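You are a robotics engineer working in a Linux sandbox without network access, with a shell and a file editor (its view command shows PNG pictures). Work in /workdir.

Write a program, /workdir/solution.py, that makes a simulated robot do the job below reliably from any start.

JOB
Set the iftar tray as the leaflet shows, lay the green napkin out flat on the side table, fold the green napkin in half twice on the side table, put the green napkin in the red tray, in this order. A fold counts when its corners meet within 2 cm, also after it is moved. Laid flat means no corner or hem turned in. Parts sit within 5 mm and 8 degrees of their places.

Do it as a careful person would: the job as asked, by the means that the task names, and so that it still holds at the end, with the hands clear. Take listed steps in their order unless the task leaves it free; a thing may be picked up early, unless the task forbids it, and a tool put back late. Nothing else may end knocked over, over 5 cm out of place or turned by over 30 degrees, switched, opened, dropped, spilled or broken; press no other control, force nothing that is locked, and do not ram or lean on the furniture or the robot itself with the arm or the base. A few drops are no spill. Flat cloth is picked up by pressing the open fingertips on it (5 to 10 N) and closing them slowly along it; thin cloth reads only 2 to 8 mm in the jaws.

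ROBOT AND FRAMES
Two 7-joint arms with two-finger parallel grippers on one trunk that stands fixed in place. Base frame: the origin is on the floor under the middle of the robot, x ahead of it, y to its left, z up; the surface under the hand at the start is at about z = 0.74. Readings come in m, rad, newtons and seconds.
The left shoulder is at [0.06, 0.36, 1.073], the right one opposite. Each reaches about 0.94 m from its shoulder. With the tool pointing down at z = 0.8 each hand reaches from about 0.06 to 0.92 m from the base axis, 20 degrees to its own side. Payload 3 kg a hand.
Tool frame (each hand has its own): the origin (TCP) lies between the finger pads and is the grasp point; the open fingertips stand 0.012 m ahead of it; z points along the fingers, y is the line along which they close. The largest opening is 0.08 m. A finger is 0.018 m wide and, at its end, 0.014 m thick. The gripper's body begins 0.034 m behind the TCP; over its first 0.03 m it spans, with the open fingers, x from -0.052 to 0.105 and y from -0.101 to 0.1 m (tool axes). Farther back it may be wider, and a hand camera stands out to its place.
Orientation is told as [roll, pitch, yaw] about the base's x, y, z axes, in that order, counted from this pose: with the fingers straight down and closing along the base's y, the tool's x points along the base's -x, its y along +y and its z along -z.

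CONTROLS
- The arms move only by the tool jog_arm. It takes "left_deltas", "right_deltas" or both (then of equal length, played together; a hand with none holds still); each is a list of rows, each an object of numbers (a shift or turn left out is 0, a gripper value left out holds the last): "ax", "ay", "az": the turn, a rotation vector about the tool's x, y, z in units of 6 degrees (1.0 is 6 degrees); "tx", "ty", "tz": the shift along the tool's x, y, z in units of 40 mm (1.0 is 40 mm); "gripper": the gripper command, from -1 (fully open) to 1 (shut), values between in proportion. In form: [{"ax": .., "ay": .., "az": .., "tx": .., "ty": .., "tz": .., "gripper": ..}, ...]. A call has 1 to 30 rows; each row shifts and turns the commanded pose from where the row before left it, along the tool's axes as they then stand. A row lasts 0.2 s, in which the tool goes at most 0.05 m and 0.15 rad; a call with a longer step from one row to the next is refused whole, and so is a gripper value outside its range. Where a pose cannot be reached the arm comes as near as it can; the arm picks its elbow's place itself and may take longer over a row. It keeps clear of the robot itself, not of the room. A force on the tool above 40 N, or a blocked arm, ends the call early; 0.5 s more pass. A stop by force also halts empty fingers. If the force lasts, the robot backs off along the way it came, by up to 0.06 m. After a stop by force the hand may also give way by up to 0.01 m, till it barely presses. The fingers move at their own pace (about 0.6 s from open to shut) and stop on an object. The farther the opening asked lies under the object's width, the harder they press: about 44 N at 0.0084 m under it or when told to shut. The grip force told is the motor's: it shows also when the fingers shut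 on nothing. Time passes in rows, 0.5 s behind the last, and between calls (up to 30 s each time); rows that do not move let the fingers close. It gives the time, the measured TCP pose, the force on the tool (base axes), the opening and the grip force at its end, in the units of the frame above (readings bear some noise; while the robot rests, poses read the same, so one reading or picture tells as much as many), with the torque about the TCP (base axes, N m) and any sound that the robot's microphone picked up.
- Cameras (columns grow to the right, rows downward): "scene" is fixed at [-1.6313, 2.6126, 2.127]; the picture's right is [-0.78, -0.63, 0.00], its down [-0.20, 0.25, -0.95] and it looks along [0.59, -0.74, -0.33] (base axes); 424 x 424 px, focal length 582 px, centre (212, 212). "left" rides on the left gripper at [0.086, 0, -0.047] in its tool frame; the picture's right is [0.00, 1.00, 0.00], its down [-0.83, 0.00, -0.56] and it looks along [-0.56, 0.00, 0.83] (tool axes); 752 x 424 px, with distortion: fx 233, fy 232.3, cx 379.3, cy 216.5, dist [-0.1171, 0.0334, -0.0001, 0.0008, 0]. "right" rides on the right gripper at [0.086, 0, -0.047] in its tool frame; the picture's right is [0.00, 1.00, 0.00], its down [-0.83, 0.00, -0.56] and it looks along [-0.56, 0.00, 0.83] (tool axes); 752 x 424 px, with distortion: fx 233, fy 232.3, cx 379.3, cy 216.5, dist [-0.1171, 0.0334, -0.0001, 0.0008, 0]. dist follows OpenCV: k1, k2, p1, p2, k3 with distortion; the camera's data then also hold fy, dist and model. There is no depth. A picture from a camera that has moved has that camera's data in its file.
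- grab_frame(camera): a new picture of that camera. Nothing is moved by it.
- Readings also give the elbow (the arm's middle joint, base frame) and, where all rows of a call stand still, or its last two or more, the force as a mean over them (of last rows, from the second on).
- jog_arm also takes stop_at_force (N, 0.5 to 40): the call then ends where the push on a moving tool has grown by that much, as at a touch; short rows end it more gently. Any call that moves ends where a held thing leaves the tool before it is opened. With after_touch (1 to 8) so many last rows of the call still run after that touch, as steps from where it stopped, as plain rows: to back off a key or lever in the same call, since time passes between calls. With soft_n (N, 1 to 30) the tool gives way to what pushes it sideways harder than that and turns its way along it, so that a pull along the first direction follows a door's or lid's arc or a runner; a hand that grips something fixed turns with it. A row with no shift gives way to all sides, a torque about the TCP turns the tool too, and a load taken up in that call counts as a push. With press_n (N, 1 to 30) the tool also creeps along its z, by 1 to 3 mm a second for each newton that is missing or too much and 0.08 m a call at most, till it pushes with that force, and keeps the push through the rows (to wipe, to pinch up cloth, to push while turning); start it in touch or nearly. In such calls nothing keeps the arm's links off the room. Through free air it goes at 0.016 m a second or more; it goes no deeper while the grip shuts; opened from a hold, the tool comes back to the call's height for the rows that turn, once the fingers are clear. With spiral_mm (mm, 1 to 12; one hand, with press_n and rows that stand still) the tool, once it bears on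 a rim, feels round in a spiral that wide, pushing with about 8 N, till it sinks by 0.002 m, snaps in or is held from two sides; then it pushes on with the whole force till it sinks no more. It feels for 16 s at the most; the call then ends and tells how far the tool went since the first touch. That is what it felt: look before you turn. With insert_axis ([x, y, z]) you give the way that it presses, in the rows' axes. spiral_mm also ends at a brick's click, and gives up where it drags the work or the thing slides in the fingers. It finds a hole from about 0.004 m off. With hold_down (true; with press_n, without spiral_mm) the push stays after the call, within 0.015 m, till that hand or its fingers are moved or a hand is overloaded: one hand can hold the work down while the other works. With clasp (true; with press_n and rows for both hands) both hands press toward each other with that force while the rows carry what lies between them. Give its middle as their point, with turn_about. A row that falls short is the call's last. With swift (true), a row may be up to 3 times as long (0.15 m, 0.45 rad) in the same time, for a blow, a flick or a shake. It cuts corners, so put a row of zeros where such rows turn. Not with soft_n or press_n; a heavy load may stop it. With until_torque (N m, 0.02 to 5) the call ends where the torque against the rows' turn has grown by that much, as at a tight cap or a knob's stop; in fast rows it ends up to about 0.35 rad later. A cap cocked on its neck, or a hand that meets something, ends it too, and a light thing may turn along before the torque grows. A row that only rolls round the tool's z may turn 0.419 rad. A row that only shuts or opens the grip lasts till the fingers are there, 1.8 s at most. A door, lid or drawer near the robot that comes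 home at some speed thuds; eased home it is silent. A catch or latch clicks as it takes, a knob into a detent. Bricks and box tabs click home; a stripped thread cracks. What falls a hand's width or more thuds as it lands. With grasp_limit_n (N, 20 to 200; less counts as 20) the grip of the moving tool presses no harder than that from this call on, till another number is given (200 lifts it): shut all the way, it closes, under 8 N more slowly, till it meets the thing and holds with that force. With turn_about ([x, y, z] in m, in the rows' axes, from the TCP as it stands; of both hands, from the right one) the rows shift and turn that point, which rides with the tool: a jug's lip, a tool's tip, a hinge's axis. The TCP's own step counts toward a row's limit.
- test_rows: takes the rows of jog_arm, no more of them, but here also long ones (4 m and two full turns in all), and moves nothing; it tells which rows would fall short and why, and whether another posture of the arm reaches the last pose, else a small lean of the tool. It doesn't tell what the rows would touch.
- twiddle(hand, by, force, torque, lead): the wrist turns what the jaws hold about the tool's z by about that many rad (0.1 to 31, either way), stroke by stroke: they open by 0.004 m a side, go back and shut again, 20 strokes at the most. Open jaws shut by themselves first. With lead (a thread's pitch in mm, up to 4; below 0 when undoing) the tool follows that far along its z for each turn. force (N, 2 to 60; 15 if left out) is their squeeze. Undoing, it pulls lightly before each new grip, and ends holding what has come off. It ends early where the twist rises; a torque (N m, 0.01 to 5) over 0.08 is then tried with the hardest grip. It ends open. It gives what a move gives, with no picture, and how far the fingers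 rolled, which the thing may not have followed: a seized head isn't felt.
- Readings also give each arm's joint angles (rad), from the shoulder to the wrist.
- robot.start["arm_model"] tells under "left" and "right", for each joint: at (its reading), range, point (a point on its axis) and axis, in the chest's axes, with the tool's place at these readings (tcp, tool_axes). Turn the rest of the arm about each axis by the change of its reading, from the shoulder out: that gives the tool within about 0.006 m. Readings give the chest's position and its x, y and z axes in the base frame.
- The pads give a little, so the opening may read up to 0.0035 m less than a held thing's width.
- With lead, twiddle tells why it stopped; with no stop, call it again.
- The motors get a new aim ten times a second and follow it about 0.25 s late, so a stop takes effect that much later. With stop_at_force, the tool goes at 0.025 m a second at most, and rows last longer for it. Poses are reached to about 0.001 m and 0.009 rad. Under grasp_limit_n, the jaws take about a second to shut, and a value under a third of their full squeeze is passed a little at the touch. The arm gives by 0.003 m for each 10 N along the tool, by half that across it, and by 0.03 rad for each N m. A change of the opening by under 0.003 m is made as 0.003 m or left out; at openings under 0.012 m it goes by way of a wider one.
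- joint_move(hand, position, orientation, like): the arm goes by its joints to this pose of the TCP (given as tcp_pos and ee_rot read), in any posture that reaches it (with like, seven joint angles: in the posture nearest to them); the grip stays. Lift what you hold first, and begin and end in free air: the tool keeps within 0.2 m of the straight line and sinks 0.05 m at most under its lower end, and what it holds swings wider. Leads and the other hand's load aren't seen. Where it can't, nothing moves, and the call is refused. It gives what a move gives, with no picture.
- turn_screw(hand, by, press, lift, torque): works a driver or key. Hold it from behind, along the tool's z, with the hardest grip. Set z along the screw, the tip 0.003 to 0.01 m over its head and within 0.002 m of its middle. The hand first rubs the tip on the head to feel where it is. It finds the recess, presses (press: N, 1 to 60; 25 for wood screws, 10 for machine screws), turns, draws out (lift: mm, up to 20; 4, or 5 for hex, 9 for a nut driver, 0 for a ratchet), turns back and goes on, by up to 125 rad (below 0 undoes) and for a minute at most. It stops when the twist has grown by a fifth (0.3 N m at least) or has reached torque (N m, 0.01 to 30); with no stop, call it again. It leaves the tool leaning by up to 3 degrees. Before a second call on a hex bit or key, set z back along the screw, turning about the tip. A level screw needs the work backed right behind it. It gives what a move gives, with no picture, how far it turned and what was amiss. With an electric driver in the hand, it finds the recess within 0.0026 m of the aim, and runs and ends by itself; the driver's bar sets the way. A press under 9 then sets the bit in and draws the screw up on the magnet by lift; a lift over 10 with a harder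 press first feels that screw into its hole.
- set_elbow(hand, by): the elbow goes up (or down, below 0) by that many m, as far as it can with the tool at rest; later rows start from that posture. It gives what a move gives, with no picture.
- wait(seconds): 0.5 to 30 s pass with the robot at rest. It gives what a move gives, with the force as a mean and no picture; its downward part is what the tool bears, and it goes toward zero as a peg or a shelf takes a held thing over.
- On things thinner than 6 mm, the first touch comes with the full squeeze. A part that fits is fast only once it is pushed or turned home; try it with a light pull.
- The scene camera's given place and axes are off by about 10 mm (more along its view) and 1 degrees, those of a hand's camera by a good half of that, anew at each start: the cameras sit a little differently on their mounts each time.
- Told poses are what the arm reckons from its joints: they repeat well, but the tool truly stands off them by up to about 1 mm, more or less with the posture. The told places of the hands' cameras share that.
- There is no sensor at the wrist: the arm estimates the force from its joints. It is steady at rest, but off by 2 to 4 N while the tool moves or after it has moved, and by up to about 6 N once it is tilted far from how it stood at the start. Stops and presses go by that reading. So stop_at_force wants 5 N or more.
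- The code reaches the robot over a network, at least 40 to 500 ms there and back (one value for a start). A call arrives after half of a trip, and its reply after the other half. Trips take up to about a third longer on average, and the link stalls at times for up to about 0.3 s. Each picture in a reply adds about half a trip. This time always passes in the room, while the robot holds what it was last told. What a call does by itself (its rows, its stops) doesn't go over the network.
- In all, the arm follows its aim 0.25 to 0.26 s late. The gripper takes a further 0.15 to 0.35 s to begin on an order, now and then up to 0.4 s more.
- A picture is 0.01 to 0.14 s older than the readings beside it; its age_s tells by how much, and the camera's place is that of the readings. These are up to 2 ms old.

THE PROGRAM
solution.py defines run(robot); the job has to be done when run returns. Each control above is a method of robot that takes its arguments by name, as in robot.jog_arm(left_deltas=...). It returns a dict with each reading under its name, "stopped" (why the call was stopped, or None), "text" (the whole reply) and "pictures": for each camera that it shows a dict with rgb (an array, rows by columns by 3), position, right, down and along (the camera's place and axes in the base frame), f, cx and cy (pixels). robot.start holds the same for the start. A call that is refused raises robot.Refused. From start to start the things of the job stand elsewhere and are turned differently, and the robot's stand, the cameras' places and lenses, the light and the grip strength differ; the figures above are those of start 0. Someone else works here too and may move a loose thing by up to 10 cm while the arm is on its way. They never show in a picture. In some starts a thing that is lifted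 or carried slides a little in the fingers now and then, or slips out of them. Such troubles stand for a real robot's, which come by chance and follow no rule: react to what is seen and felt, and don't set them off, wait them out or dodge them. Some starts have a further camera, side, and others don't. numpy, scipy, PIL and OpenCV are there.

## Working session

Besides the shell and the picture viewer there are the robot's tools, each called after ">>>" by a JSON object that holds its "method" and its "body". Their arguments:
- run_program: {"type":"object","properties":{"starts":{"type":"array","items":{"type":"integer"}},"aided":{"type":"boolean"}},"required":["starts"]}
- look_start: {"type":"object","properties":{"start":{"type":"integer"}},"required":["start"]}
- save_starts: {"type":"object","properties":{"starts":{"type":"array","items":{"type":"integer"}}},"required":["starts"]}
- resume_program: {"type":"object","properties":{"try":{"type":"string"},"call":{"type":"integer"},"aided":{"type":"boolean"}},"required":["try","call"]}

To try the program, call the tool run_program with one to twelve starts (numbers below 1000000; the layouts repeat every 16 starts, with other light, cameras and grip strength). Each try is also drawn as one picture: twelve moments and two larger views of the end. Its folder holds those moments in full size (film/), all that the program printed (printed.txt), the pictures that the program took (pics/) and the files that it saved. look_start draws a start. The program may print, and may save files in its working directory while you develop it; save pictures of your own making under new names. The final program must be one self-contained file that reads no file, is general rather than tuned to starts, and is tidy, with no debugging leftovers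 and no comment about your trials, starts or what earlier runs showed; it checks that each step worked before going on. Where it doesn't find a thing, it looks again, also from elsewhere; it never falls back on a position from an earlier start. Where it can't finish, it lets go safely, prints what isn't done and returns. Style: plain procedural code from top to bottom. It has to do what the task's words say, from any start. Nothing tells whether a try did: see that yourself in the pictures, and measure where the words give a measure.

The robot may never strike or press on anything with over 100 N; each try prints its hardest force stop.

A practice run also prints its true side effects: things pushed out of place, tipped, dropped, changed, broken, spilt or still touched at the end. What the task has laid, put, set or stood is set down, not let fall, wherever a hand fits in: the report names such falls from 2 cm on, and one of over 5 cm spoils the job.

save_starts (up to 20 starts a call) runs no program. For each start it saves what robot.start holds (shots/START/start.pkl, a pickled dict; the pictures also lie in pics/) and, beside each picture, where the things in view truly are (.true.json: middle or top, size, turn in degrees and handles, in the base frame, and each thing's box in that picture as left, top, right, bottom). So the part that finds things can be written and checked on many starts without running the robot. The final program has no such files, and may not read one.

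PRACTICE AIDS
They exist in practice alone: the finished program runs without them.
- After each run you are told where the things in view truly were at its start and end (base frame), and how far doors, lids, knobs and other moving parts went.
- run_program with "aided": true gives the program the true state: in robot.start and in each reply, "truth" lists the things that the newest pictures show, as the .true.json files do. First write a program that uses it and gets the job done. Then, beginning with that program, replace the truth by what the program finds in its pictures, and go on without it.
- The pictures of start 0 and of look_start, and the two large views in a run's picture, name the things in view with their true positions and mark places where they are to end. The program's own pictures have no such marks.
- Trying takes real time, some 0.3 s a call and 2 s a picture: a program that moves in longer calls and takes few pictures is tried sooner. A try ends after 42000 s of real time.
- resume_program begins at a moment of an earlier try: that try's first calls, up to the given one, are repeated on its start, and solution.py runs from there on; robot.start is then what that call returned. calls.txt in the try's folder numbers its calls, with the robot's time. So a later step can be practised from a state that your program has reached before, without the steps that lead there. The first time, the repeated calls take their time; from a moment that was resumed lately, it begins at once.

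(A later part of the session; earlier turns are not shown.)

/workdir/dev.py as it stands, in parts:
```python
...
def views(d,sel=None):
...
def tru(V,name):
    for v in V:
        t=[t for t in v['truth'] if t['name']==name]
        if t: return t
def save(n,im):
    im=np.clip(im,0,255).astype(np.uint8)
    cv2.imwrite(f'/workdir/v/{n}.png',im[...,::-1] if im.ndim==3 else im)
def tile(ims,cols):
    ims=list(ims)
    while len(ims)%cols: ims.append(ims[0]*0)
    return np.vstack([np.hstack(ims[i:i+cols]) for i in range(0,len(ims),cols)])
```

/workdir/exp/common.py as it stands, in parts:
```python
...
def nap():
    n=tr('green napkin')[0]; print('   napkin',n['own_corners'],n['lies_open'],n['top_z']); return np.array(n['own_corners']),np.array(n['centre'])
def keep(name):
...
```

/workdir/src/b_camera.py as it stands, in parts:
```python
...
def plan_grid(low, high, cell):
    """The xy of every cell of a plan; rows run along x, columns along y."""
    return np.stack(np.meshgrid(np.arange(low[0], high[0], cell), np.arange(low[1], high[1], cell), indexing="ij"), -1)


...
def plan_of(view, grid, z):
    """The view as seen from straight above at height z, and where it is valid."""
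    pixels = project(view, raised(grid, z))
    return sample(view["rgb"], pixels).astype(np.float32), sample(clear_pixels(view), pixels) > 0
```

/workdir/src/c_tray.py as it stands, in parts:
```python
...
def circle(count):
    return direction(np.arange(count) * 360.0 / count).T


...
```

```bash
cd /workdir && for s in 0 1 2 3 4 6 7 8 9 10 11 14; do echo "== $s"; grep -v '\[pic' runs/037_start$s/log.txt | grep -E 'cal |With|EXC|DONE|WRONG|wing_in|rel|area|dist|!' | cut -c1-220; done
```

```text
== 0
cal 34 spot [0.5675 0.138 ] release 10
   area 0.316 True [  0.626  -0.013 -47.49 ] [204. 195.] [34. 24. 31. 69.]
   dist [73, 75, 101, 138, 207, 212]
   WRONG 1.5022667955494906 [-0.0594 -0.048  -0.2399] [ 0.9037  0.0616 -0.4237]
wing_in call 111 t 149.4: [..] -> (0, array([-0.0594, -0.048 , -0.2399]), array([ 0.9037,  0.0616, -0.4237]))
   rel [[-1, 39, -279], [0, 0, 16], [9, -33, -264], [16, 14, -413]]
   WRONG 1.5039553535204158 [ 0.0521 -0.032  -0.275 ] [-0.9762 -0.1857  0.1118]
wing_in call 148 t 189.4: [..] -> (0, array([ 0.0521, -0.032 , -0.275 ]), array([-0.9762, -0.1857,  0.1118]))
   rel [[5, 38, -279], [0, 0, 16], [13, -33, -266], [16, 7, -413]]
With the napkin: no side corner of the napkin could be taken.
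   area 0.377 True [0.592 0.139 0.   ] [323. 153.] [32. 65. 22. 79.]
   dist [97, 140, 145, 200, 248, 316]
wing_in call 239 t 327.1: [..] -> (np.float64(2.091400905570176), array([-0.0089, -0.0732, -0.2811]), array([ 0.4564,  0.8178, -0.3506]))
   rel [[3, 1, 14], [-14, -74, -275], [7, -13, -418], [35, 44, -267]]
   area 0.982 True [ 0.582  0.134 87.65 ] [307. 301.] [ 3. 11.  4. 15.]
   dist [290, 293, 301, 304, 408, 432]
   area 0.489 True [ 0.566  0.138 45.294] [305. 149.] [ 5.  5.  6. 12.]
   dist [6, 24, 291, 297, 300, 306]
   area 0.285 True [0.598 0.117 0.988] [184. 177.] [34. 29.  4. 41.]
   dist [24, 42, 55, 62, 96, 116]
EXC Enough() [('main', 1431), ('see_to_napkin', 1335), ('spread', 1429)]
== 1
cal 34 spot [0.53 0.14] release -40
   area 0.355 True [ 0.54  -0.02  61.631] [233. 196.] [39. 44. 57. 44.]
   dist [70, 105, 139, 145, 212, 236]
wing_in call 110 t 138.8: [..] -> (np.float64(1.8562573016486579), array([-0.029 , -0.0471, -0.2912]), array([ 0.9925, -0.0593, -0.1066]))
   rel [[8, 0, 9], [-54, -7, -285], [-21, 30, -428], [-35, -40, -284]]
wing_in call 147 t 176.3: [..] -> (np.float64(1.9804041188136055), array([-0.0313, -0.0455, -0.2885]), array([ 0.9624, -0.1216, -0.243 ]))
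   rel [[8, -1, 10], [-53, -6, -284], [-22, 27, -427], [-34, -43, -283]]
With the napkin: no side corner of the napkin could be taken.
   area 0.4 True [ 0.574  0.133 21.114] [398. 136.] [24. 36. 63. 55.]
   dist [63, 150, 174, 215, 229, 378]
wing_in call 241 t 307.1: [..] -> (np.float64(1.4640122734958105), array([ 0.0097,  0.0572, -0.2773]), array([ 0.824 , -0.5546, -0.1159]))
   rel [[-67, 15, -408], [-31, 56, -263], [15, 0, 19], [10, 51, -282]]
   area 0.974 True [  0.556   0.151 -83.339] [306. 300.] [14. 10.  5.  7.]
   dist [299, 301, 303, 304, 424, 431]
    ! 277 test_rows right hand would fall short: row 1 (row 1: the arm would meet the other arm; short by 0.015 m and 0.0 rad; another posture of the arm reaches the last pose)
   area 0.507 True [ 0.531  0.14  45.343] [308. 154.] [ 6.  2. 12. 11.]
   dist [7, 10, 298, 302, 305, 309]
    ! 293 test_rows right hand would fall short: row 1, 2 (row 1: the arm would meet the other arm; short by 0.027 m and 0.0 rad; another posture of the arm reaches the last pose)
With the napkin: a pose is out of reach.
   area 0.46 True [ 0.523  0.145 46.881] [291. 174.] [22. 22. 25. 25.]
   dist [2, 10, 287, 290, 295, 297]
EXC Enough() [('main', 1431), ('see_to_napkin', 1335), ('spread', 1429)]
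== 2
cal 34 spot [0.5425 0.0645] release 50
   area 0.288 True [ 0.583 -0.066 52.619] [203. 189.] [24. 35. 81. 30.]
   dist [48, 81, 91, 130, 191, 198]
   WRONG 1.0359419742862503 [ 0.0829  0.0093 -0.2389] [-0.3806 -0.8439 -0.3781]
wing_in call 110 t 173.0: [..] -> (0, array([ 0.0829,  0.0093, -0.2389]), array([-0.3806, -0.8439, -0.3781]))
   rel [[9, 12, -275], [-11, 0, 13], [-9, 45, -271], [-2, -48, -419]]
   WRONG 1.1909642516738859 [ 0.0587  0.0484 -0.28  ] [-0.9978  0.0665 -0.001 ]
wing_in call 147 t 220.5: [..] -> (0, array([ 0.0587,  0.0484, -0.28  ]), array([-0.9978,  0.0665, -0.001 ]))
   rel [[11, 10, -277], [-12, 0, 12], [-8, 46, -271], [-1, -48, -419]]
With the napkin: no side corner of the napkin could be taken.
   area 0.425 True [ 0.548  0.094 -2.386] [300. 194.] [ 48. 111.  16.  27.]
   dist [9, 15, 20, 272, 279, 282]
EXC Enough() [('main', 1431), ('see_to_napkin', 1335), ('spread', 1429)]
== 3
cal 38 spot [0.505 0.303] release -90
   area 0.26 True [ 0.479  0.141 70.292] [204. 177.] [36. 41. 83. 15.]
   dist [59, 70, 77, 119, 160, 185]
wing_in call 114 t 137.4: [..] -> (np.float64(1.9246846167609655), array([ 0.033 , -0.0692, -0.2702]), array([ 0.5784,  0.7856, -0.2197]))
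   rel [[-4, 49, -268], [5, -1, 18], [35, -65, -270], [1, -14, -413]]
   area 0.976 True [0.528 0.307 1.706] [305. 301.] [14.  4. 10.  4.]
   dist [300, 303, 303, 304, 423, 432]
   area 0.478 True [ 0.505  0.312 46.848] [304. 152.] [13.  3.  9. 17.]
   dist [29, 51, 296, 299, 300, 308]
   area 0.264 True [0.527 0.256 0.   ] [165. 162.] [ 8.  7. 15. 20.]
   dist [10, 18, 20, 44, 48, 48]
EXC Enough() [('main', 1431), ('see_to_napkin', 1335), ('spread', 1429)]
== 4
cal 38 spot [0.5175 0.141 ] release 10
   area 0.296 True [ 0.406  0.03  57.771] [193. 190.] [33. 32. 51. 31.]
   dist [58, 70, 83, 136, 192, 205]
   WRONG 1.0627337256693614 [ 0.0287 -0.0511 -0.2583] [-0.9649  0.0364 -0.2601]
wing_in call 117 t 168.4: [..] -> (0, array([ 0.0287, -0.0511, -0.2583]), array([-0.9649,  0.0364, -0.2601]))
   rel [[14, 6, -264], [11, 0, 14], [-8, 50, -278], [-28, -45, -415]]
   WRONG 1.2083858746601917 [ 0.0614  0.0479 -0.2886] [-0.9663  0.2553 -0.0331]
wing_in call 154 t 213.2: [..] -> (0, array([ 0.0614,  0.0479, -0.2886]), array([-0.9663,  0.2553, -0.0331]))
   rel [[17, 6, -264], [11, 0, 13], [-7, 52, -279], [-27, -46, -415]]
With the napkin: no side corner of the napkin could be taken.
   area 0.398 True [ 0.541  0.128 47.955] [293. 206.] [ 22.  12. 111.  84.]
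   dist [27, 76, 83, 251, 276, 284]
EXC Enough() [('main', 1431), ('see_to_napkin', 1335), ('spread', 1429)]
== 6
cal 38 spot [0.5425 0.2465] release 50
   area 0.285 True [ 0.407  0.141 11.634] [210. 187.] [52. 72.  3. 38.]
   dist [56, 81, 101, 126, 171, 186]
wing_in call 114 t 159.4: [..] -> (np.float64(2.084831832167194), array([-0.0391, -0.0206, -0.296 ]), array([ 0.8917, -0.4471, -0.071 ]))
   rel [[2, 0, 1], [-44, -20, -291], [-11, 34, -435], [-31, 63, -295]]
wing_in call 151 t 200.2: [..] -> (np.float64(2.175282913302848), array([-0.0409, -0.0204, -0.2966]), array([ 0.9097, -0.4051, -0.0908]))
   rel [[2, 0, 1], [-44, -17, -292], [-12, 35, -435], [-27, 64, -295]]
With the napkin: no side corner of the napkin could be taken.
   area 0.373 True [ 0.59   0.256 31.43 ] [376. 148.] [38. 35. 72. 60.]
   dist [97, 144, 148, 198, 219, 338]
EXC Enough() [('main', 1431), ('see_to_napkin', 1335), ('spread', 1429)]
== 7
cal 34 spot [0.5425 0.2295] release -90
   area 0.348 True [ 0.452  0.123 57.319] [252. 183.] [56. 34. 46. 38.]
   dist [76, 125, 151, 186, 197, 249]
wing_in call 112 t 143.3: [..] -> (np.float64(1.6998295552904625), array([-0.0206, -0.0621, -0.2763]), array([ 0.839 ,  0.5151, -0.1752]))
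   rel [[-6, -1, 14], [4, 64, -280], [2, 19, -420], [-18, -67, -269]]
   area 0.972 True [ 0.566  0.227 -1.432] [305. 302.] [10. 13. 11.  2.]
   dist [298, 303, 303, 306, 420, 435]
    ! 145 test_rows left hand would fall short: row 20, 21, 22 (row 20: the arm would meet the other arm; short by 0.005 m and 0.0 rad; another posture of the arm reaches the last pose)
With the napkin: a pose is out of reach.
   area 0.835 True [ 0.564  0.226 87.994] [307. 258.] [12. 11.  2. 13.]
   dist [256, 263, 301, 303, 390, 406]
wing_in call 236 t 311.1: [..] -> (np.float64(2.6577517709400054), array([-0.0457,  0.0629, -0.2876]), array([ 0.3231, -0.9357, -0.1417]))
   rel [[-11, 0, 14], [-18, -55, -267], [44, 12, -416], [-47, 66, -282]]
wing_in call 273 t 348.1: [..] -> (np.float64(2.1889286242662798), array([-0.0437,  0.061 , -0.2871]), array([ 0.2639, -0.9406, -0.2135]))
   rel [[-9, 0, 15], [-19, -57, -266], [40, 13, -416], [-47, 64, -282]]
With the napkin: no side corner of the napkin could be taken.
   area 0.382 True [0.566 0.235 0.   ] [344. 166.] [64. 95. 20. 23.]
   dist [64, 154, 182, 212, 227, 360]
EXC Enough() [('main', 1431), ('see_to_napkin', 1335), ('spread', 1429)]
== 8
cal 34 spot [0.5675 0.1445] release 10
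   area 0.292 True [ 0.533 -0.006 -2.603] [202. 175.] [23. 46. 25. 39.]
   dist [46, 70, 89, 131, 170, 188]
With the napkin: the left hand missed the corner.
   area 0.308 True [ 0.555  0.139 43.958] [282. 150.] [29. 28. 71. 56.]
   dist [26, 90, 99, 112, 113, 202]
With the napkin: the left hand missed the corner.
   area 0.305 True [ 0.543  0.136 29.539] [297. 146.] [34. 19. 54. 80.]
   dist [27, 72, 72, 105, 177, 178]
   WRONG 3.0676401696706286 [ 0.0339 -0.0867 -0.2603] [-0.7084  0.6331 -0.312 ]
wing_in call 212 t 340.9: [..] -> (0, array([ 0.0339, -0.0867, -0.2603]), array([-0.7084,  0.6331, -0.312 ]))
   rel [[-24, 12, -413], [6, -46, -275], [3, 0, 21], [13, -88, -258]]
   WRONG 3.2691977737989806 [ 0.0304 -0.0882 -0.2603] [-0.6467  0.6904 -0.3244]
wing_in call 249 t 385.2: [..] -> (0, array([ 0.0304, -0.0882, -0.2603]), array([-0.6467,  0.6904, -0.3244]))
   rel [[-24, 10, -413], [7, -46, -275], [3, 0, 21], [12, -87, -258]]
With the napkin: no side corner of the napkin could be taken.
   area 0.494 True [ 0.597  0.151 36.594] [361. 164.] [34. 13. 80. 46.]
   dist [59, 144, 150, 203, 208, 350]
EXC Enough() [('main', 1431), ('see_to_napkin', 1335), ('spread', 1429)]
== 9
cal 38 spot [0.43  0.357] release -40
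   area 0.291 True [ 0.434  0.274 -2.01 ] [190. 189.] [27. 32. 26. 48.]
   dist [57, 63, 72, 134, 186, 198]
wing_in call 113 t 136.6: [..] -> (np.float64(1.7370323846977231), array([ 0.023 , -0.062 , -0.2733]), array([ 0.6104,  0.7769, -0.1541]))
   rel [[-8, 36, -270], [6, -1, 18], [21, -59, -272], [0, 2, -414]]
    ! 130 jog_arm the right forearm leant on something, up to 74 N | hardest press of base, trunk or arm so far: 39 N | stopped in row 10 (right hand): the arm was blocked (forearm on something outside); the commanded po
With the napkin: a move was stopped (stopped in row 10 (right hand): the arm was blocked (forearm on something outside); the commanded pose is now the measured one).
    ! 131 jog_arm hardest press of base, trunk or arm so far: 39 N
    ! 133 jog_arm the right forearm leant on something, up to 34 N | hardest press of base, trunk or arm so far: 39 N | stopped in row 2 (right hand): the arm was blocked (forearm on something outside); the commanded pos
EXC RuntimeError('a move was stopped (stopped in row 2 (right hand): the arm was blocked (forearm on something outside); the commanded pose is now the measured one)') [('main', 1431), ('see_to_napkin', 1338), ('g', 1396)
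== 10
cal 38 spot [0.4925 0.3115] release 50
   area 0.299 True [ 0.509  0.237 51.633] [193. 191.] [25. 36. 41. 36.]
   dist [57, 77, 84, 129, 196, 206]
   WRONG 1.6899380734192304 [-0.0583  0.0458 -0.2798] [ 0.8564  0.3782 -0.3514]
wing_in call 115 t 147.3: [..] -> (0, array([-0.0583,  0.0458, -0.2798]), array([ 0.8564,  0.3782, -0.3514]))
   rel [[-59, -40, -267], [0, -1, 26], [1, 50, -258], [3, -46, -399]]
   WRONG 1.251452394611694 [ 0.0683  0.0345 -0.2677] [-0.9577  0.278  -0.0748]
wing_in call 152 t 187.5: [..] -> (0, array([ 0.0683,  0.0345, -0.2677]), array([-0.9577,  0.278 , -0.0748]))
   rel [[-58, -36, -268], [0, -1, 26], [4, 52, -259], [0, -43, -400]]
With the napkin: no side corner of the napkin could be taken.
   area 0.373 True [0.489 0.337 1.067] [303. 179.] [ 47. 106.  12.  45.]
   dist [26, 116, 125, 202, 278, 296]
   WRONG 1.6431644935010137 [-0.051  -0.0459 -0.2421] [ 0.8901 -0.3669 -0.2702]
wing_in call 243 t 325.1: [..] -> (0, array([-0.051 , -0.0459, -0.2421]), array([ 0.8901, -0.3669, -0.2702]))
   rel [[51, -61, -256], [20, 19, -410], [-28, 61, -280], [-8, 2, 16]]
   WRONG 1.3412087520524762 [-0.0508 -0.0504 -0.243 ] [ 0.9373 -0.2468 -0.2462]
wing_in call 280 t 365.9: [..] -> (0, array([-0.0508, -0.0504, -0.243 ]), array([ 0.9373, -0.2468, -0.2462]))
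   rel [[46, -62, -257], [21, 20, -410], [-27, 61, -279], [-9, 2, 16]]
With the napkin: no side corner of the napkin could be taken.
   area 0.377 True [ 0.529  0.307 21.073] [349. 171.] [26. 55. 78. 88.]
   dist [132, 149, 185, 225, 263, 333]
EXC Enough() [('main', 1431), ('see_to_napkin', 1335), ('spread', 1429)]
== 11
cal 38 spot [0.555  0.1975] release -90
   area 0.329 True [  0.517   0.015 -16.699] [208. 188.] [33. 39. 29. 33.]
   dist [28, 79, 83, 149, 202, 214]
   WRONG 1.0707726991023785 [-0.0589 -0.0184 -0.2467] [ 0.6201 -0.7572 -0.2051]
wing_in call 115 t 135.9: [..] -> (0, array([-0.0589, -0.0184, -0.2467]), array([ 0.6201, -0.7572, -0.2051]))
   rel [[19, 45, -277], [-4, 0, 16], [-30, 30, -260], [37, -38, -412]]
   WRONG 1.0905510357142978 [-0.0524 -0.0454 -0.2561] [ 0.9001 -0.1958 -0.3893]
wing_in call 152 t 171.4: [..] -> (0, array([-0.0524, -0.0454, -0.2561]), array([ 0.9001, -0.1958, -0.3893]))
   rel [[28, 42, -275], [-4, 0, 16], [-25, 34, -262], [35, -42, -412]]
With the napkin: no side corner of the napkin could be taken.
   area 0.371 True [ 0.577  0.205 -4.982] [313. 171.] [56. 97.  5. 15.]
   dist [25, 79, 91, 264, 283, 288]
wing_in call 244 t 287.6: [..] -> (np.float64(1.9641153626499264), array([ 0.0089, -0.0717, -0.2732]), array([ 0.718 ,  0.6683, -0.1945]))
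   rel [[20, -34, -253], [-24, 32, -414], [6, -66, -272], [10, 5, 16]]
   area 0.97 True [0.575 0.201 1.975] [304. 303.] [17.  5.  9.  3.]
   dist [289, 300, 301, 305, 415, 429]
EXC Enough() [('main', 1431), ('see_to_napkin', 1335), ('spread', 1429)]
== 14
cal 34 spot [0.555  0.2025] release 50
   area 0.359 True [ 0.493  0.083 67.38 ] [258. 180.] [27. 29. 62. 51.]
   dist [76, 128, 145, 189, 198, 256]
wing_in call 111 t 154.4: [..] -> (np.float64(1.9943557998269108), array([-0.0084, -0.0733, -0.2748]), array([ 0.7362,  0.6493, -0.1907]))
   rel [[-5, 0, 13], [-19, 67, -281], [0, 20, -420], [-13, -73, -268]]
   area 0.421 True [  0.476   0.153 -67.166] [396. 159.] [ 44.  13. 116.  65.]
   dist [136, 145, 182, 274, 292, 416]
wing_in call 207 t 300.3: [..] -> (np.float64(2.2384188959447355), array([-0.0301, -0.0621, -0.2786]), array([ 0.8607,  0.4498, -0.2383]))
   rel [[0, 0, 15], [20, 51, -277], [6, 10, -422], [-31, -63, -274]]
   area 0.971 True [ 0.569  0.195 87.693] [308. 302.] [12. 13.  3. 13.]
   dist [299, 301, 303, 305, 418, 436]
    ! 237 test_rows left hand would fall short: row 20, 21 (row 20: the arm would meet the other arm; short by 0.013 m and 0.0 rad; another posture of the arm reaches the last pose)
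With the napkin: a pose is out of reach.
   area 0.84 True [ 0.567  0.192 87.684] [312. 259.] [12. 16.  5. 12.]
   dist [259, 261, 302, 305, 391, 408]
EXC Enough() [('main', 1431), ('see_to_napkin', 1335), ('spread', 1429)]
```

```bash
cd /workdir; cat dev.py zoom.py sheet.py; for s in 0 1 3 11; do echo == $s; grep 'see_napkin\]' runs/037_start$s/log.txt; done
```

```text
import sys,pickle,glob,time
for f in sorted(glob.glob('/workdir/src/*.py')): exec(compile(open(f).read(),f,'exec'))
np.set_printoptions(precision=4,suppress=True,linewidth=200)
PIX=0.0
def views(d,sel=None):
    if not d.startswith(('runs','/')): d='/workdir/runs/'+d
    f=open(f'{d}/log.pkl','rb'); V=[]
    while True:
        try: v=pickle.load(f)
        except Exception: break
        S['mount']=v['mount']
        if sel is None or (sel(v) if callable(sel) else v['n'] in sel):
            v['rgb']=cv2.imdecode(v['rgb'],1); V.append(v); S.update(v['state'])
    S.setdefault('obstacles',{}); S.setdefault('wall',-1.0)
    return V
def tru(V,name):
    for v in V:
        t=[t for t in v['truth'] if t['name']==name]
        if t: return t
def save(n,im):
    im=np.clip(im,0,255).astype(np.uint8)
    cv2.imwrite(f'/workdir/v/{n}.png',im[...,::-1] if im.ndim==3 else im)
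def tile(ims,cols):
    ims=list(ims)
    while len(ims)%cols: ims.append(ims[0]*0)
    return np.vstack([np.hstack(ims[i:i+cols]) for i in range(0,len(ims),cols)])
from dev import *
# zoom.py run cols scale [pics]: crops below the fingers
d,cols,sc=sys.argv[1],int(sys.argv[2]),float(sys.argv[3]); sel=[]
for a in sys.argv[4:]: sel+=list(range(int(a.split('-')[0]),int(a.split('-')[-1])+1))
ims=[]
for r in d.split(','):
  for v in views(r,sel or None):
    im=cv2.resize(cv2.convertScaleAbs(v['rgb'][::-1,::-1][0:340,183:563],alpha=1.3),None,fx=sc,fy=sc,interpolation=cv2.INTER_AREA)
    cv2.putText(im,f"{v['n']} {v['hand'][0]}",(5,18),0,0.6,(255,255,0),2); ims.append(im)
save('a',tile(ims,cols))
from dev import *
# sheet.py run cols scale [n n n | a-b]  -> v/a.png
d,cols,sc=sys.argv[1],int(sys.argv[2]),float(sys.argv[3])
sel=[]
for a in sys.argv[4:]: sel+=list(range(int(a.split('-')[0]),int(a.split('-')[-1])+1))
ims=[]
for v in views(d,sel or None):
    im=cv2.resize(v['rgb'][::-1,::-1],None,fx=sc,fy=sc,interpolation=cv2.INTER_AREA)
    cv2.putText(im,f"{v['n']} {v['hand'][0]}",(5,18),0,0.6,(255,255,0),2); ims.append(im)
save('a',tile(ims,cols))
== 0
  [pic 7 left call 37 t 42.8 see_to_napkin/see_napkin]
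  [pic 37 left call 166 t 222.6 see_to_napkin/see_napkin]
  [pic 55 left call 259 t 364.1 see_to_napkin/see_napkin]
  [pic 56 left call 279 t 404.4 see_to_napkin/see_napkin]
  [pic 57 left call 304 t 459.9 see_to_napkin/see_napkin]
== 1
  [pic 7 left call 37 t 41.7 see_to_napkin/see_napkin]
  [pic 37 left call 165 t 208.3 see_to_napkin/see_napkin]
  [pic 38 left call 168 t 210.8 see_to_napkin/see_napkin]
  [pic 56 left call 262 t 350.3 see_to_napkin/see_napkin]
  [pic 57 left call 281 t 390.2 see_to_napkin/see_napkin]
  [pic 58 left call 311 t 438.4 see_to_napkin/see_napkin]
== 3
  [pic 8 left call 41 t 44.4 see_to_napkin/see_napkin]
  [pic 26 left call 134 t 172.8 see_to_napkin/see_napkin]
  [pic 27 left call 137 t 174.9 see_to_napkin/see_napkin]
  [pic 28 left call 157 t 217.0 see_to_napkin/see_napkin]
  [pic 29 left call 183 t 266.2 see_to_napkin/see_napkin]
== 11
  [pic 8 left call 41 t 44.3 see_to_napkin/see_napkin]
  [pic 9 left call 44 t 46.6 see_to_napkin/see_napkin]
  [pic 39 left call 170 t 201.1 see_to_napkin/see_napkin]
  [pic 40 left call 173 t 203.4 see_to_napkin/see_napkin]
  [pic 58 left call 264 t 321.3 see_to_napkin/see_napkin]
```

```bash
cd /workdir
cat > t10.py <<'E'
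from dev import *
ims=[]
for s,ns in ((0,(55,56,57)),(1,(56,57)),(3,(27,28,29)),(11,(58,)),(7,None),(14,None)):
    V=views(f'037_start{s}',(lambda v:v['n'] in ns) if ns else (lambda v:v['tag'].endswith('see_napkin')))
    for v in V:
        t=tru([v],'green napkin')[0]
        if ns is None and t['lies_open']<0.9: continue
        c=np.array(t['centre'][:2]); g=plan_grid(c-0.19,c+0.19,0.001)
        im=plan_of(v,g,0.742)[0][::-1,::-1].copy()*1.2
        for p in np.array(t['own_corners']):
            q=(c+0.19-p[:2])/0.001; cv2.circle(im,(int(q[1]),int(q[0])),3,(255,0,0),1)
        cv2.putText(im,f"s{s} {v['n']}",(5,18),0,0.6,(255,255,0),2); ims.append(im)
save('a',tile(ims,4))
E
python3 t10.py
```

```text
Traceback (most recent call last):
  File "/workdir/t10.py", line 13, in <module>
    save('a',tile(ims,4))
             ~~~~^^^^^^^
  File "/workdir/dev.py", line 26, in tile
    return np.vstack([np.hstack(ims[i:i+cols]) for i in range(0,len(ims),cols)])
                      ~~~~~~~~~^^^^^^^^^^^^^^^
ValueError: all the input array dimensions except for the concatenation axis must match exactly, but along dimension 0, the array at index 0 has size 381 and the array at index 1 has size 380
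```

View /workdir/v/a.png

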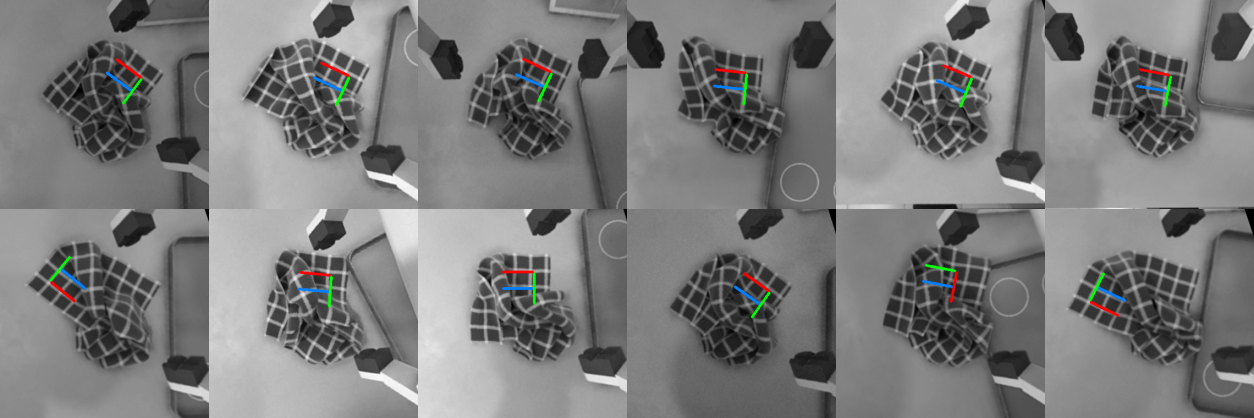

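```bash
cd /workdir && sed -i 's/g=plan_grid(c-0.19,c+0.19,0.001)/g=plan_grid(c-0.19,c+0.191,0.001)[:380,:380]/' t10.py && python3 t10.py
```

```text
(no output)
```

View /workdir/v/a.png

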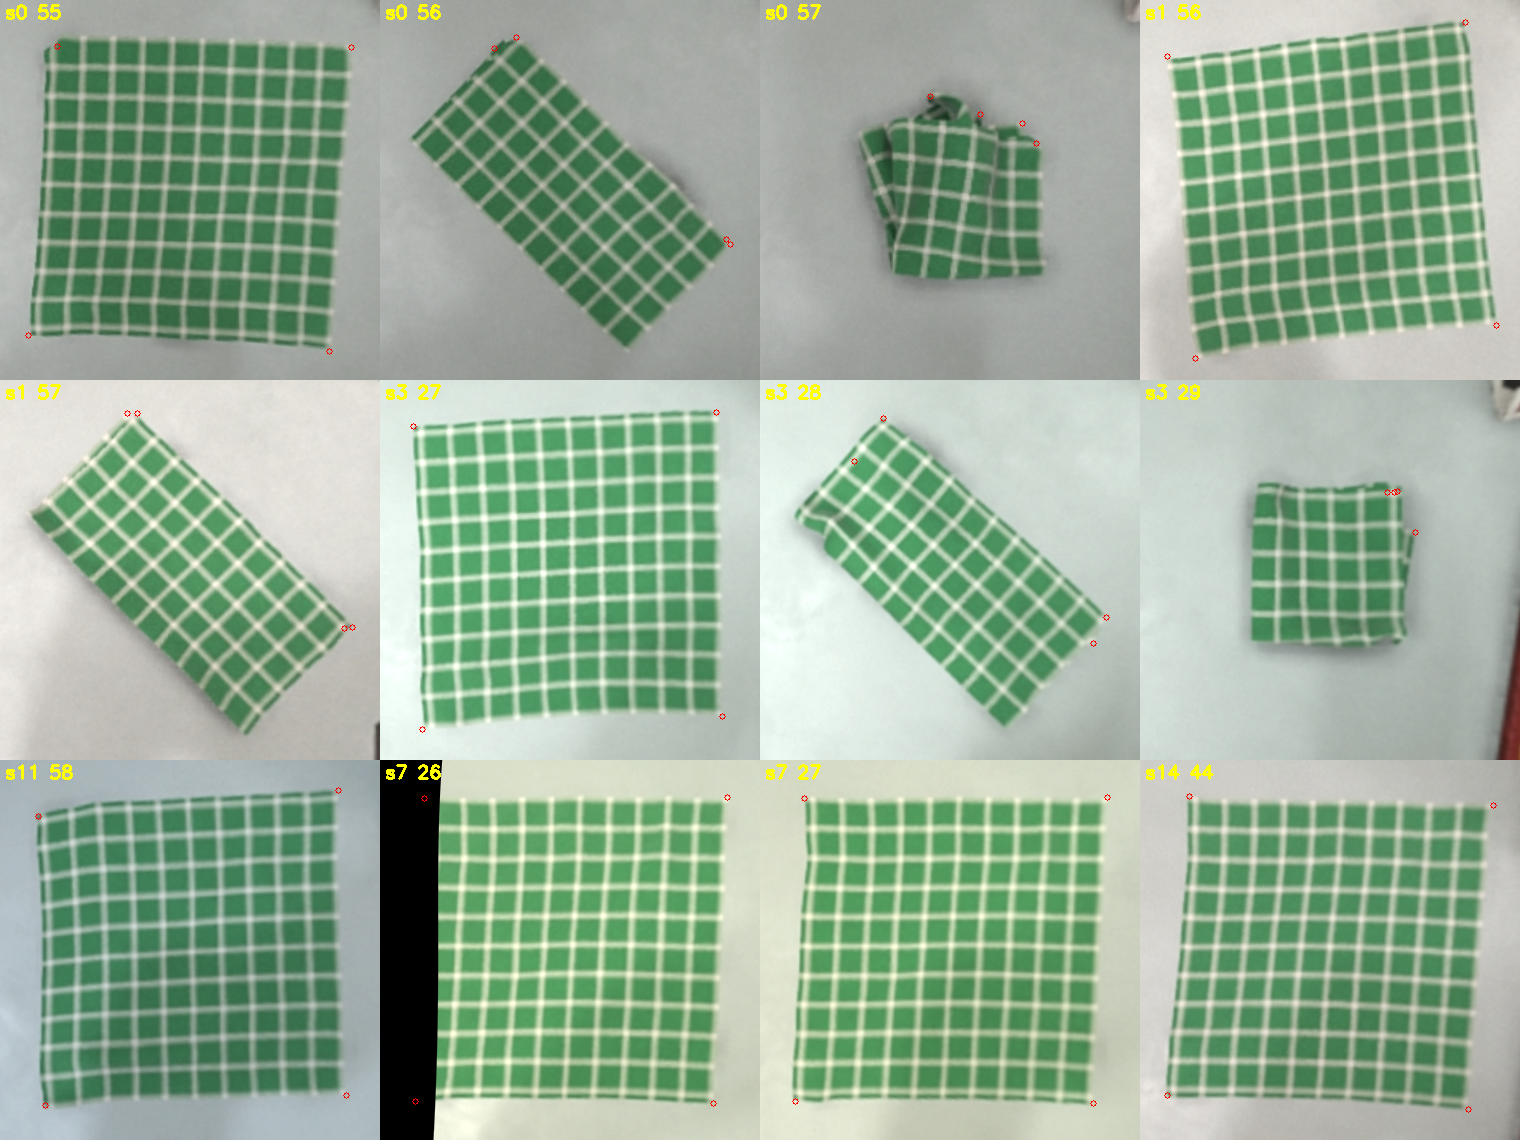

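```bash
cd /workdir && for s in 0 3; do echo == $s; tail -32 runs/037_start$s/log.txt | grep -v '\[pic' | cut -c1-200; done; echo == 1; tail -14 runs/037_start1/log.txt | cut -c1-200; echo == 14; grep -A8 'wing_in call 111' runs/037_start14/log.txt | cut -c1-200; echo == 8; grep -B4 'missed' runs/037_start8/log.txt | cut -c1-220
```

```text
== 0
wing_in call 239 t 327.1: [..] -> (np.float64(2.091400905570176), array([-0.0089, -0.0732, -0.2811]), array([ 0.4564,  0.8178, -0.3506]))
   rel [[3, 1, 14], [-14, -74, -275], [7, -13, -418], [35, 44, -267]]
shut_on_cloth call 246 t 338.9: right -> True
    call 246 t 338.9 2750 None [0.5262 0.1306 1.0893] [100.   98.5  17.4] F [ 3.1  1.7 -1.3] gap 0.0016 44.0
take_side_corner call 246 t 338.9: -> None
lay_flat call 253 t 356.4: [0.5675 0.138 ] -> None
see_napkin call 259 t 364.1: left [0.5885 0.1374] -> {..}
   area 0.982 True [ 0.582  0.134 87.65 ] [307. 301.] [ 3. 11.  4. 15.]
   napkin [[0.439, 0.295, 0.741], [0.423, -0.006, 0.741], [0.727, -0.028, 0.741], [0.728, 0.265, 0.741]] 0.98 0.748
   dist [290, 293, 301, 304, 408, 432]
pinch call 268 t 383.9: {..} -> None
    call 268 t 383.9 3013 None [0.5861 0.254  0.7736] [-92.3   0.    0.2] F [-1.   0.3 -0.6] gap 0.0023 5.1
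    call 268 t 383.9 3013 None [0.5767 0.0129 0.7726] [87.4 -0.2 -0.1] F [-0.8  0.2 -1.1] gap 0.002 5.8
fold_once call 273 t 395.1: {..} -> None
see_napkin call 279 t 404.4: left [0.5827 0.1334] -> {..}
   area 0.489 True [ 0.566  0.138 45.294] [305. 149.] [ 5.  5.  6. 12.]
   napkin [[0.708, 0.213, 0.741], [0.517, -0.019, 0.741], [0.512, -0.023, 0.741], [0.719, 0.191, 0.741]] 0.53 0.757
   dist [6, 24, 291, 297, 300, 306]
pinch call 286 t 420.8: {..} -> None
    call 286 t 420.8 3165 None [0.5196 0.184  0.7734] [-44.8 -10.9 -11.3] F [-0.7  0.6 -1. ] gap 0.0031 8.5
shut_on_cloth call 293 t 436.2: right -> True
    call 293 t 436.2 3267 None [0.6022 0.1023 0.7608] [135.6  15.5  15.4] F [-0.6 -1.3  0.9] gap 0.002 10.5
fold_again call 298 t 452.4: {..} -> None
see_napkin call 304 t 459.9: left [0.5647 0.1374] -> {..}
   area 0.285 True [0.598 0.117 0.988] [184. 177.] [34. 29.  4. 41.]
   napkin [[0.69, 0.14, 0.758], [0.671, 0.091, 0.741], [0.663, 0.049, 0.742], [0.643, 0.035, 0.741]] 0.29 0.779
   dist [24, 42, 55, 62, 96, 116]
EXC Enough() [('main', 1431), ('see_to_napkin', 1335), ('spread', 1429)]
== 3
wing_in call 114 t 137.4: [..] -> (np.float64(1.9246846167609655), array([ 0.033 , -0.0692, -0.2702]), array([ 0.5784,  0.7856, -0.2197]))
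   rel [[-4, 49, -268], [5, -1, 18], [35, -65, -270], [1, -14, -413]]
shut_on_cloth call 121 t 149.2: right -> True
    call 121 t 149.2 1116 None [0.5637 0.1601 1.1013] [99.9 98.3 17.4] F [-0.3 -0.4 -3. ] gap 0.0018 31.2
take_side_corner call 121 t 149.2: -> None
lay_flat call 128 t 165.0: [0.505 0.303] -> None
see_napkin call 137 t 174.9: left [0.4815 0.1535] -> {..}
   area 0.976 True [0.528 0.307 1.706] [305. 301.] [14.  4. 10.  4.]
   napkin [[0.669, 0.462, 0.741], [0.366, 0.453, 0.741], [0.379, 0.153, 0.741], [0.683, 0.159, 0.741]] 0.98 0.748
   dist [300, 303, 303, 304, 423, 432]
pinch call 146 t 195.3: {..} -> None
    call 146 t 195.3 1444 None [0.5241 0.427  0.7748] [-88.3  -0.3  -0.1] F [0.1 0.3 1. ] gap 0.0023 3.8
    call 146 t 195.3 1444 None [0.531  0.1864 0.772 ] [91.9 -0.3 -0.1] F [ 0.4 -1.  -1.5] gap 0.0021 3.5
fold_once call 151 t 208.2: {..} -> None
see_napkin call 157 t 217.0: left [0.5301 0.3079] -> {..}
   area 0.478 True [ 0.505  0.312 46.848] [304. 152.] [13.  3.  9. 17.]
   napkin [[0.655, 0.375, 0.741], [0.612, 0.403, 0.741], [0.43, 0.164, 0.741], [0.456, 0.151, 0.741]] 0.49 0.766
   dist [29, 51, 296, 299, 300, 308]
pinch call 164 t 232.7: {..} -> None
    call 164 t 232.7 1819 None [0.4571 0.3569 0.7756] [-43.1 -11.  -11.6] F [-1.   1.3  0. ] gap 0.0023 31.2
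shut_on_cloth call 171 t 245.2: right -> True
    call 171 t 245.2 1974 None [0.5423 0.2774 0.7603] [136.9  15.2  15.7] F [-1.3 -2.  -0.5] gap 0.0083 30.9
fold_again call 177 t 258.3: {..} -> None
see_napkin call 183 t 266.2: left [0.503  0.3089] -> {..}
   area 0.264 True [0.527 0.256 0.   ] [165. 162.] [ 8.  7. 15. 20.]
   napkin [[0.599, 0.195, 0.76], [0.599, 0.202, 0.741], [0.6, 0.192, 0.742], [0.559, 0.174, 0.743]] 0.27 0.776
   dist [10, 18, 20, 44, 48, 48]
EXC Enough() [('main', 1431), ('see_to_napkin', 1335), ('spread', 1429)]
== 1
   area 0.507 True [ 0.531  0.14  45.343] [308. 154.] [ 6.  2. 12. 11.]
   napkin [[0.477, -0.021, 0.741], [0.691, 0.193, 0.741], [0.691, 0.203, 0.741], [0.476, -0.014, 0.741]] 0.51 0.756
   dist [7, 10, 298, 302, 305, 309]
pinch call 288 t 406.4: {..} -> None
    call 288 t 406.4 3095 None [0.4827 0.1865 0.775 ] [-45.  -11.5 -11.1] F [ 1.  -0.3 -1.1] gap 0.0037 5.9
    ! 293 test_rows right hand would fall short: row 1, 2 (row 1: the arm would meet the other arm; short by 0.027 m and 0.0 rad; another posture of the arm reaches the last pose)
With the napkin: a pose is out of reach.
free_the_hands call 308 t 434.7: -> None
  [pic 58 left call 311 t 438.4 see_to_napkin/see_napkin]
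see_napkin call 311 t 438.4: left [0.5302 0.1389] -> {..}
   area 0.46 True [ 0.523  0.145 46.881] [291. 174.] [22. 22. 25. 25.]
   napkin [[0.466, -0.003, 0.741], [0.669, 0.205, 0.741], [0.669, 0.215, 0.741], [0.468, -0.001, 0.741]] 0.47 0.771
   dist [2, 10, 287, 290, 295, 297]
EXC Enough() [('main', 1431), ('see_to_napkin', 1335), ('spread', 1429)]
== 14
wing_in call 111 t 154.4: [..] -> (np.float64(1.9943557998269108), array([-0.0084, -0.0733, -0.2748]), array([ 0.7362,  0.6493, -0.1907]))
   rel [[-5, 0, 13], [-19, 67, -281], [0, 20, -420], [-13, -73, -268]]
shut_on_cloth call 118 t 166.6: right -> True
    call 118 t 166.6 1189 None [0.5458 0.1427 1.0972] [99.5 98.3 16.9] F [ 2.3 -1.9 -1.6] gap 0.002 41.3
take_side_corner call 118 t 166.6: -> None
lay_flat call 125 t 184.1: [0.555  0.2025] -> None
  [pic 25 left call 131 t 192.2 see_to_napkin/see_napkin]
  [pic 26 left call 134 t 194.8 see_to_napkin/see_napkin]
see_napkin call 134 t 194.8: left [0.4926 0.0904] -> {..}
== 8
lowest_tip call 68 t 105.4: [..] [0.5164 0.1971 1.5505] -> (array([0.5028, 0.2362, 1.2855]), array([-0.0585,  0.1449,  0.9877]), np.float64(-162.34312155258226))
   napkin [[0.462, 0.164, 1.338], [0.507, 0.259, 1.318], [0.505, 0.203, 1.413], [0.509, 0.201, 1.464]] 0.12 1.575
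shut_on_cloth call 71 t 111.8: left -> False
    call 71 t 111.8 688 None [0.5017 0.2387 1.3054] [ -55.  -150.8   53.6] F [-3.1 -0.2  4.4] gap 0.0 30.2
With the napkin: the left hand missed the corner.
--
lowest_tip call 118 t 193.1: [..] [0.5195 0.1958 1.551 ] -> (array([0.5232, 0.2463, 1.279 ]), array([ 0.0719, -0.0042,  0.9974]), np.float64(-171.5228339920473))
   napkin [[0.535, 0.238, 1.307], [0.545, 0.207, 1.418], [0.521, 0.233, 1.49], [0.476, 0.21, 1.333]] 0.12 1.564
shut_on_cloth call 121 t 199.1: left -> False
    call 121 t 199.1 1405 None [0.5244 0.2467 1.2984] [ -45.4 -151.1   52.5] F [-1.5 -1.   1.6] gap 0.0 29.7
With the napkin: the left hand missed the corner.
```

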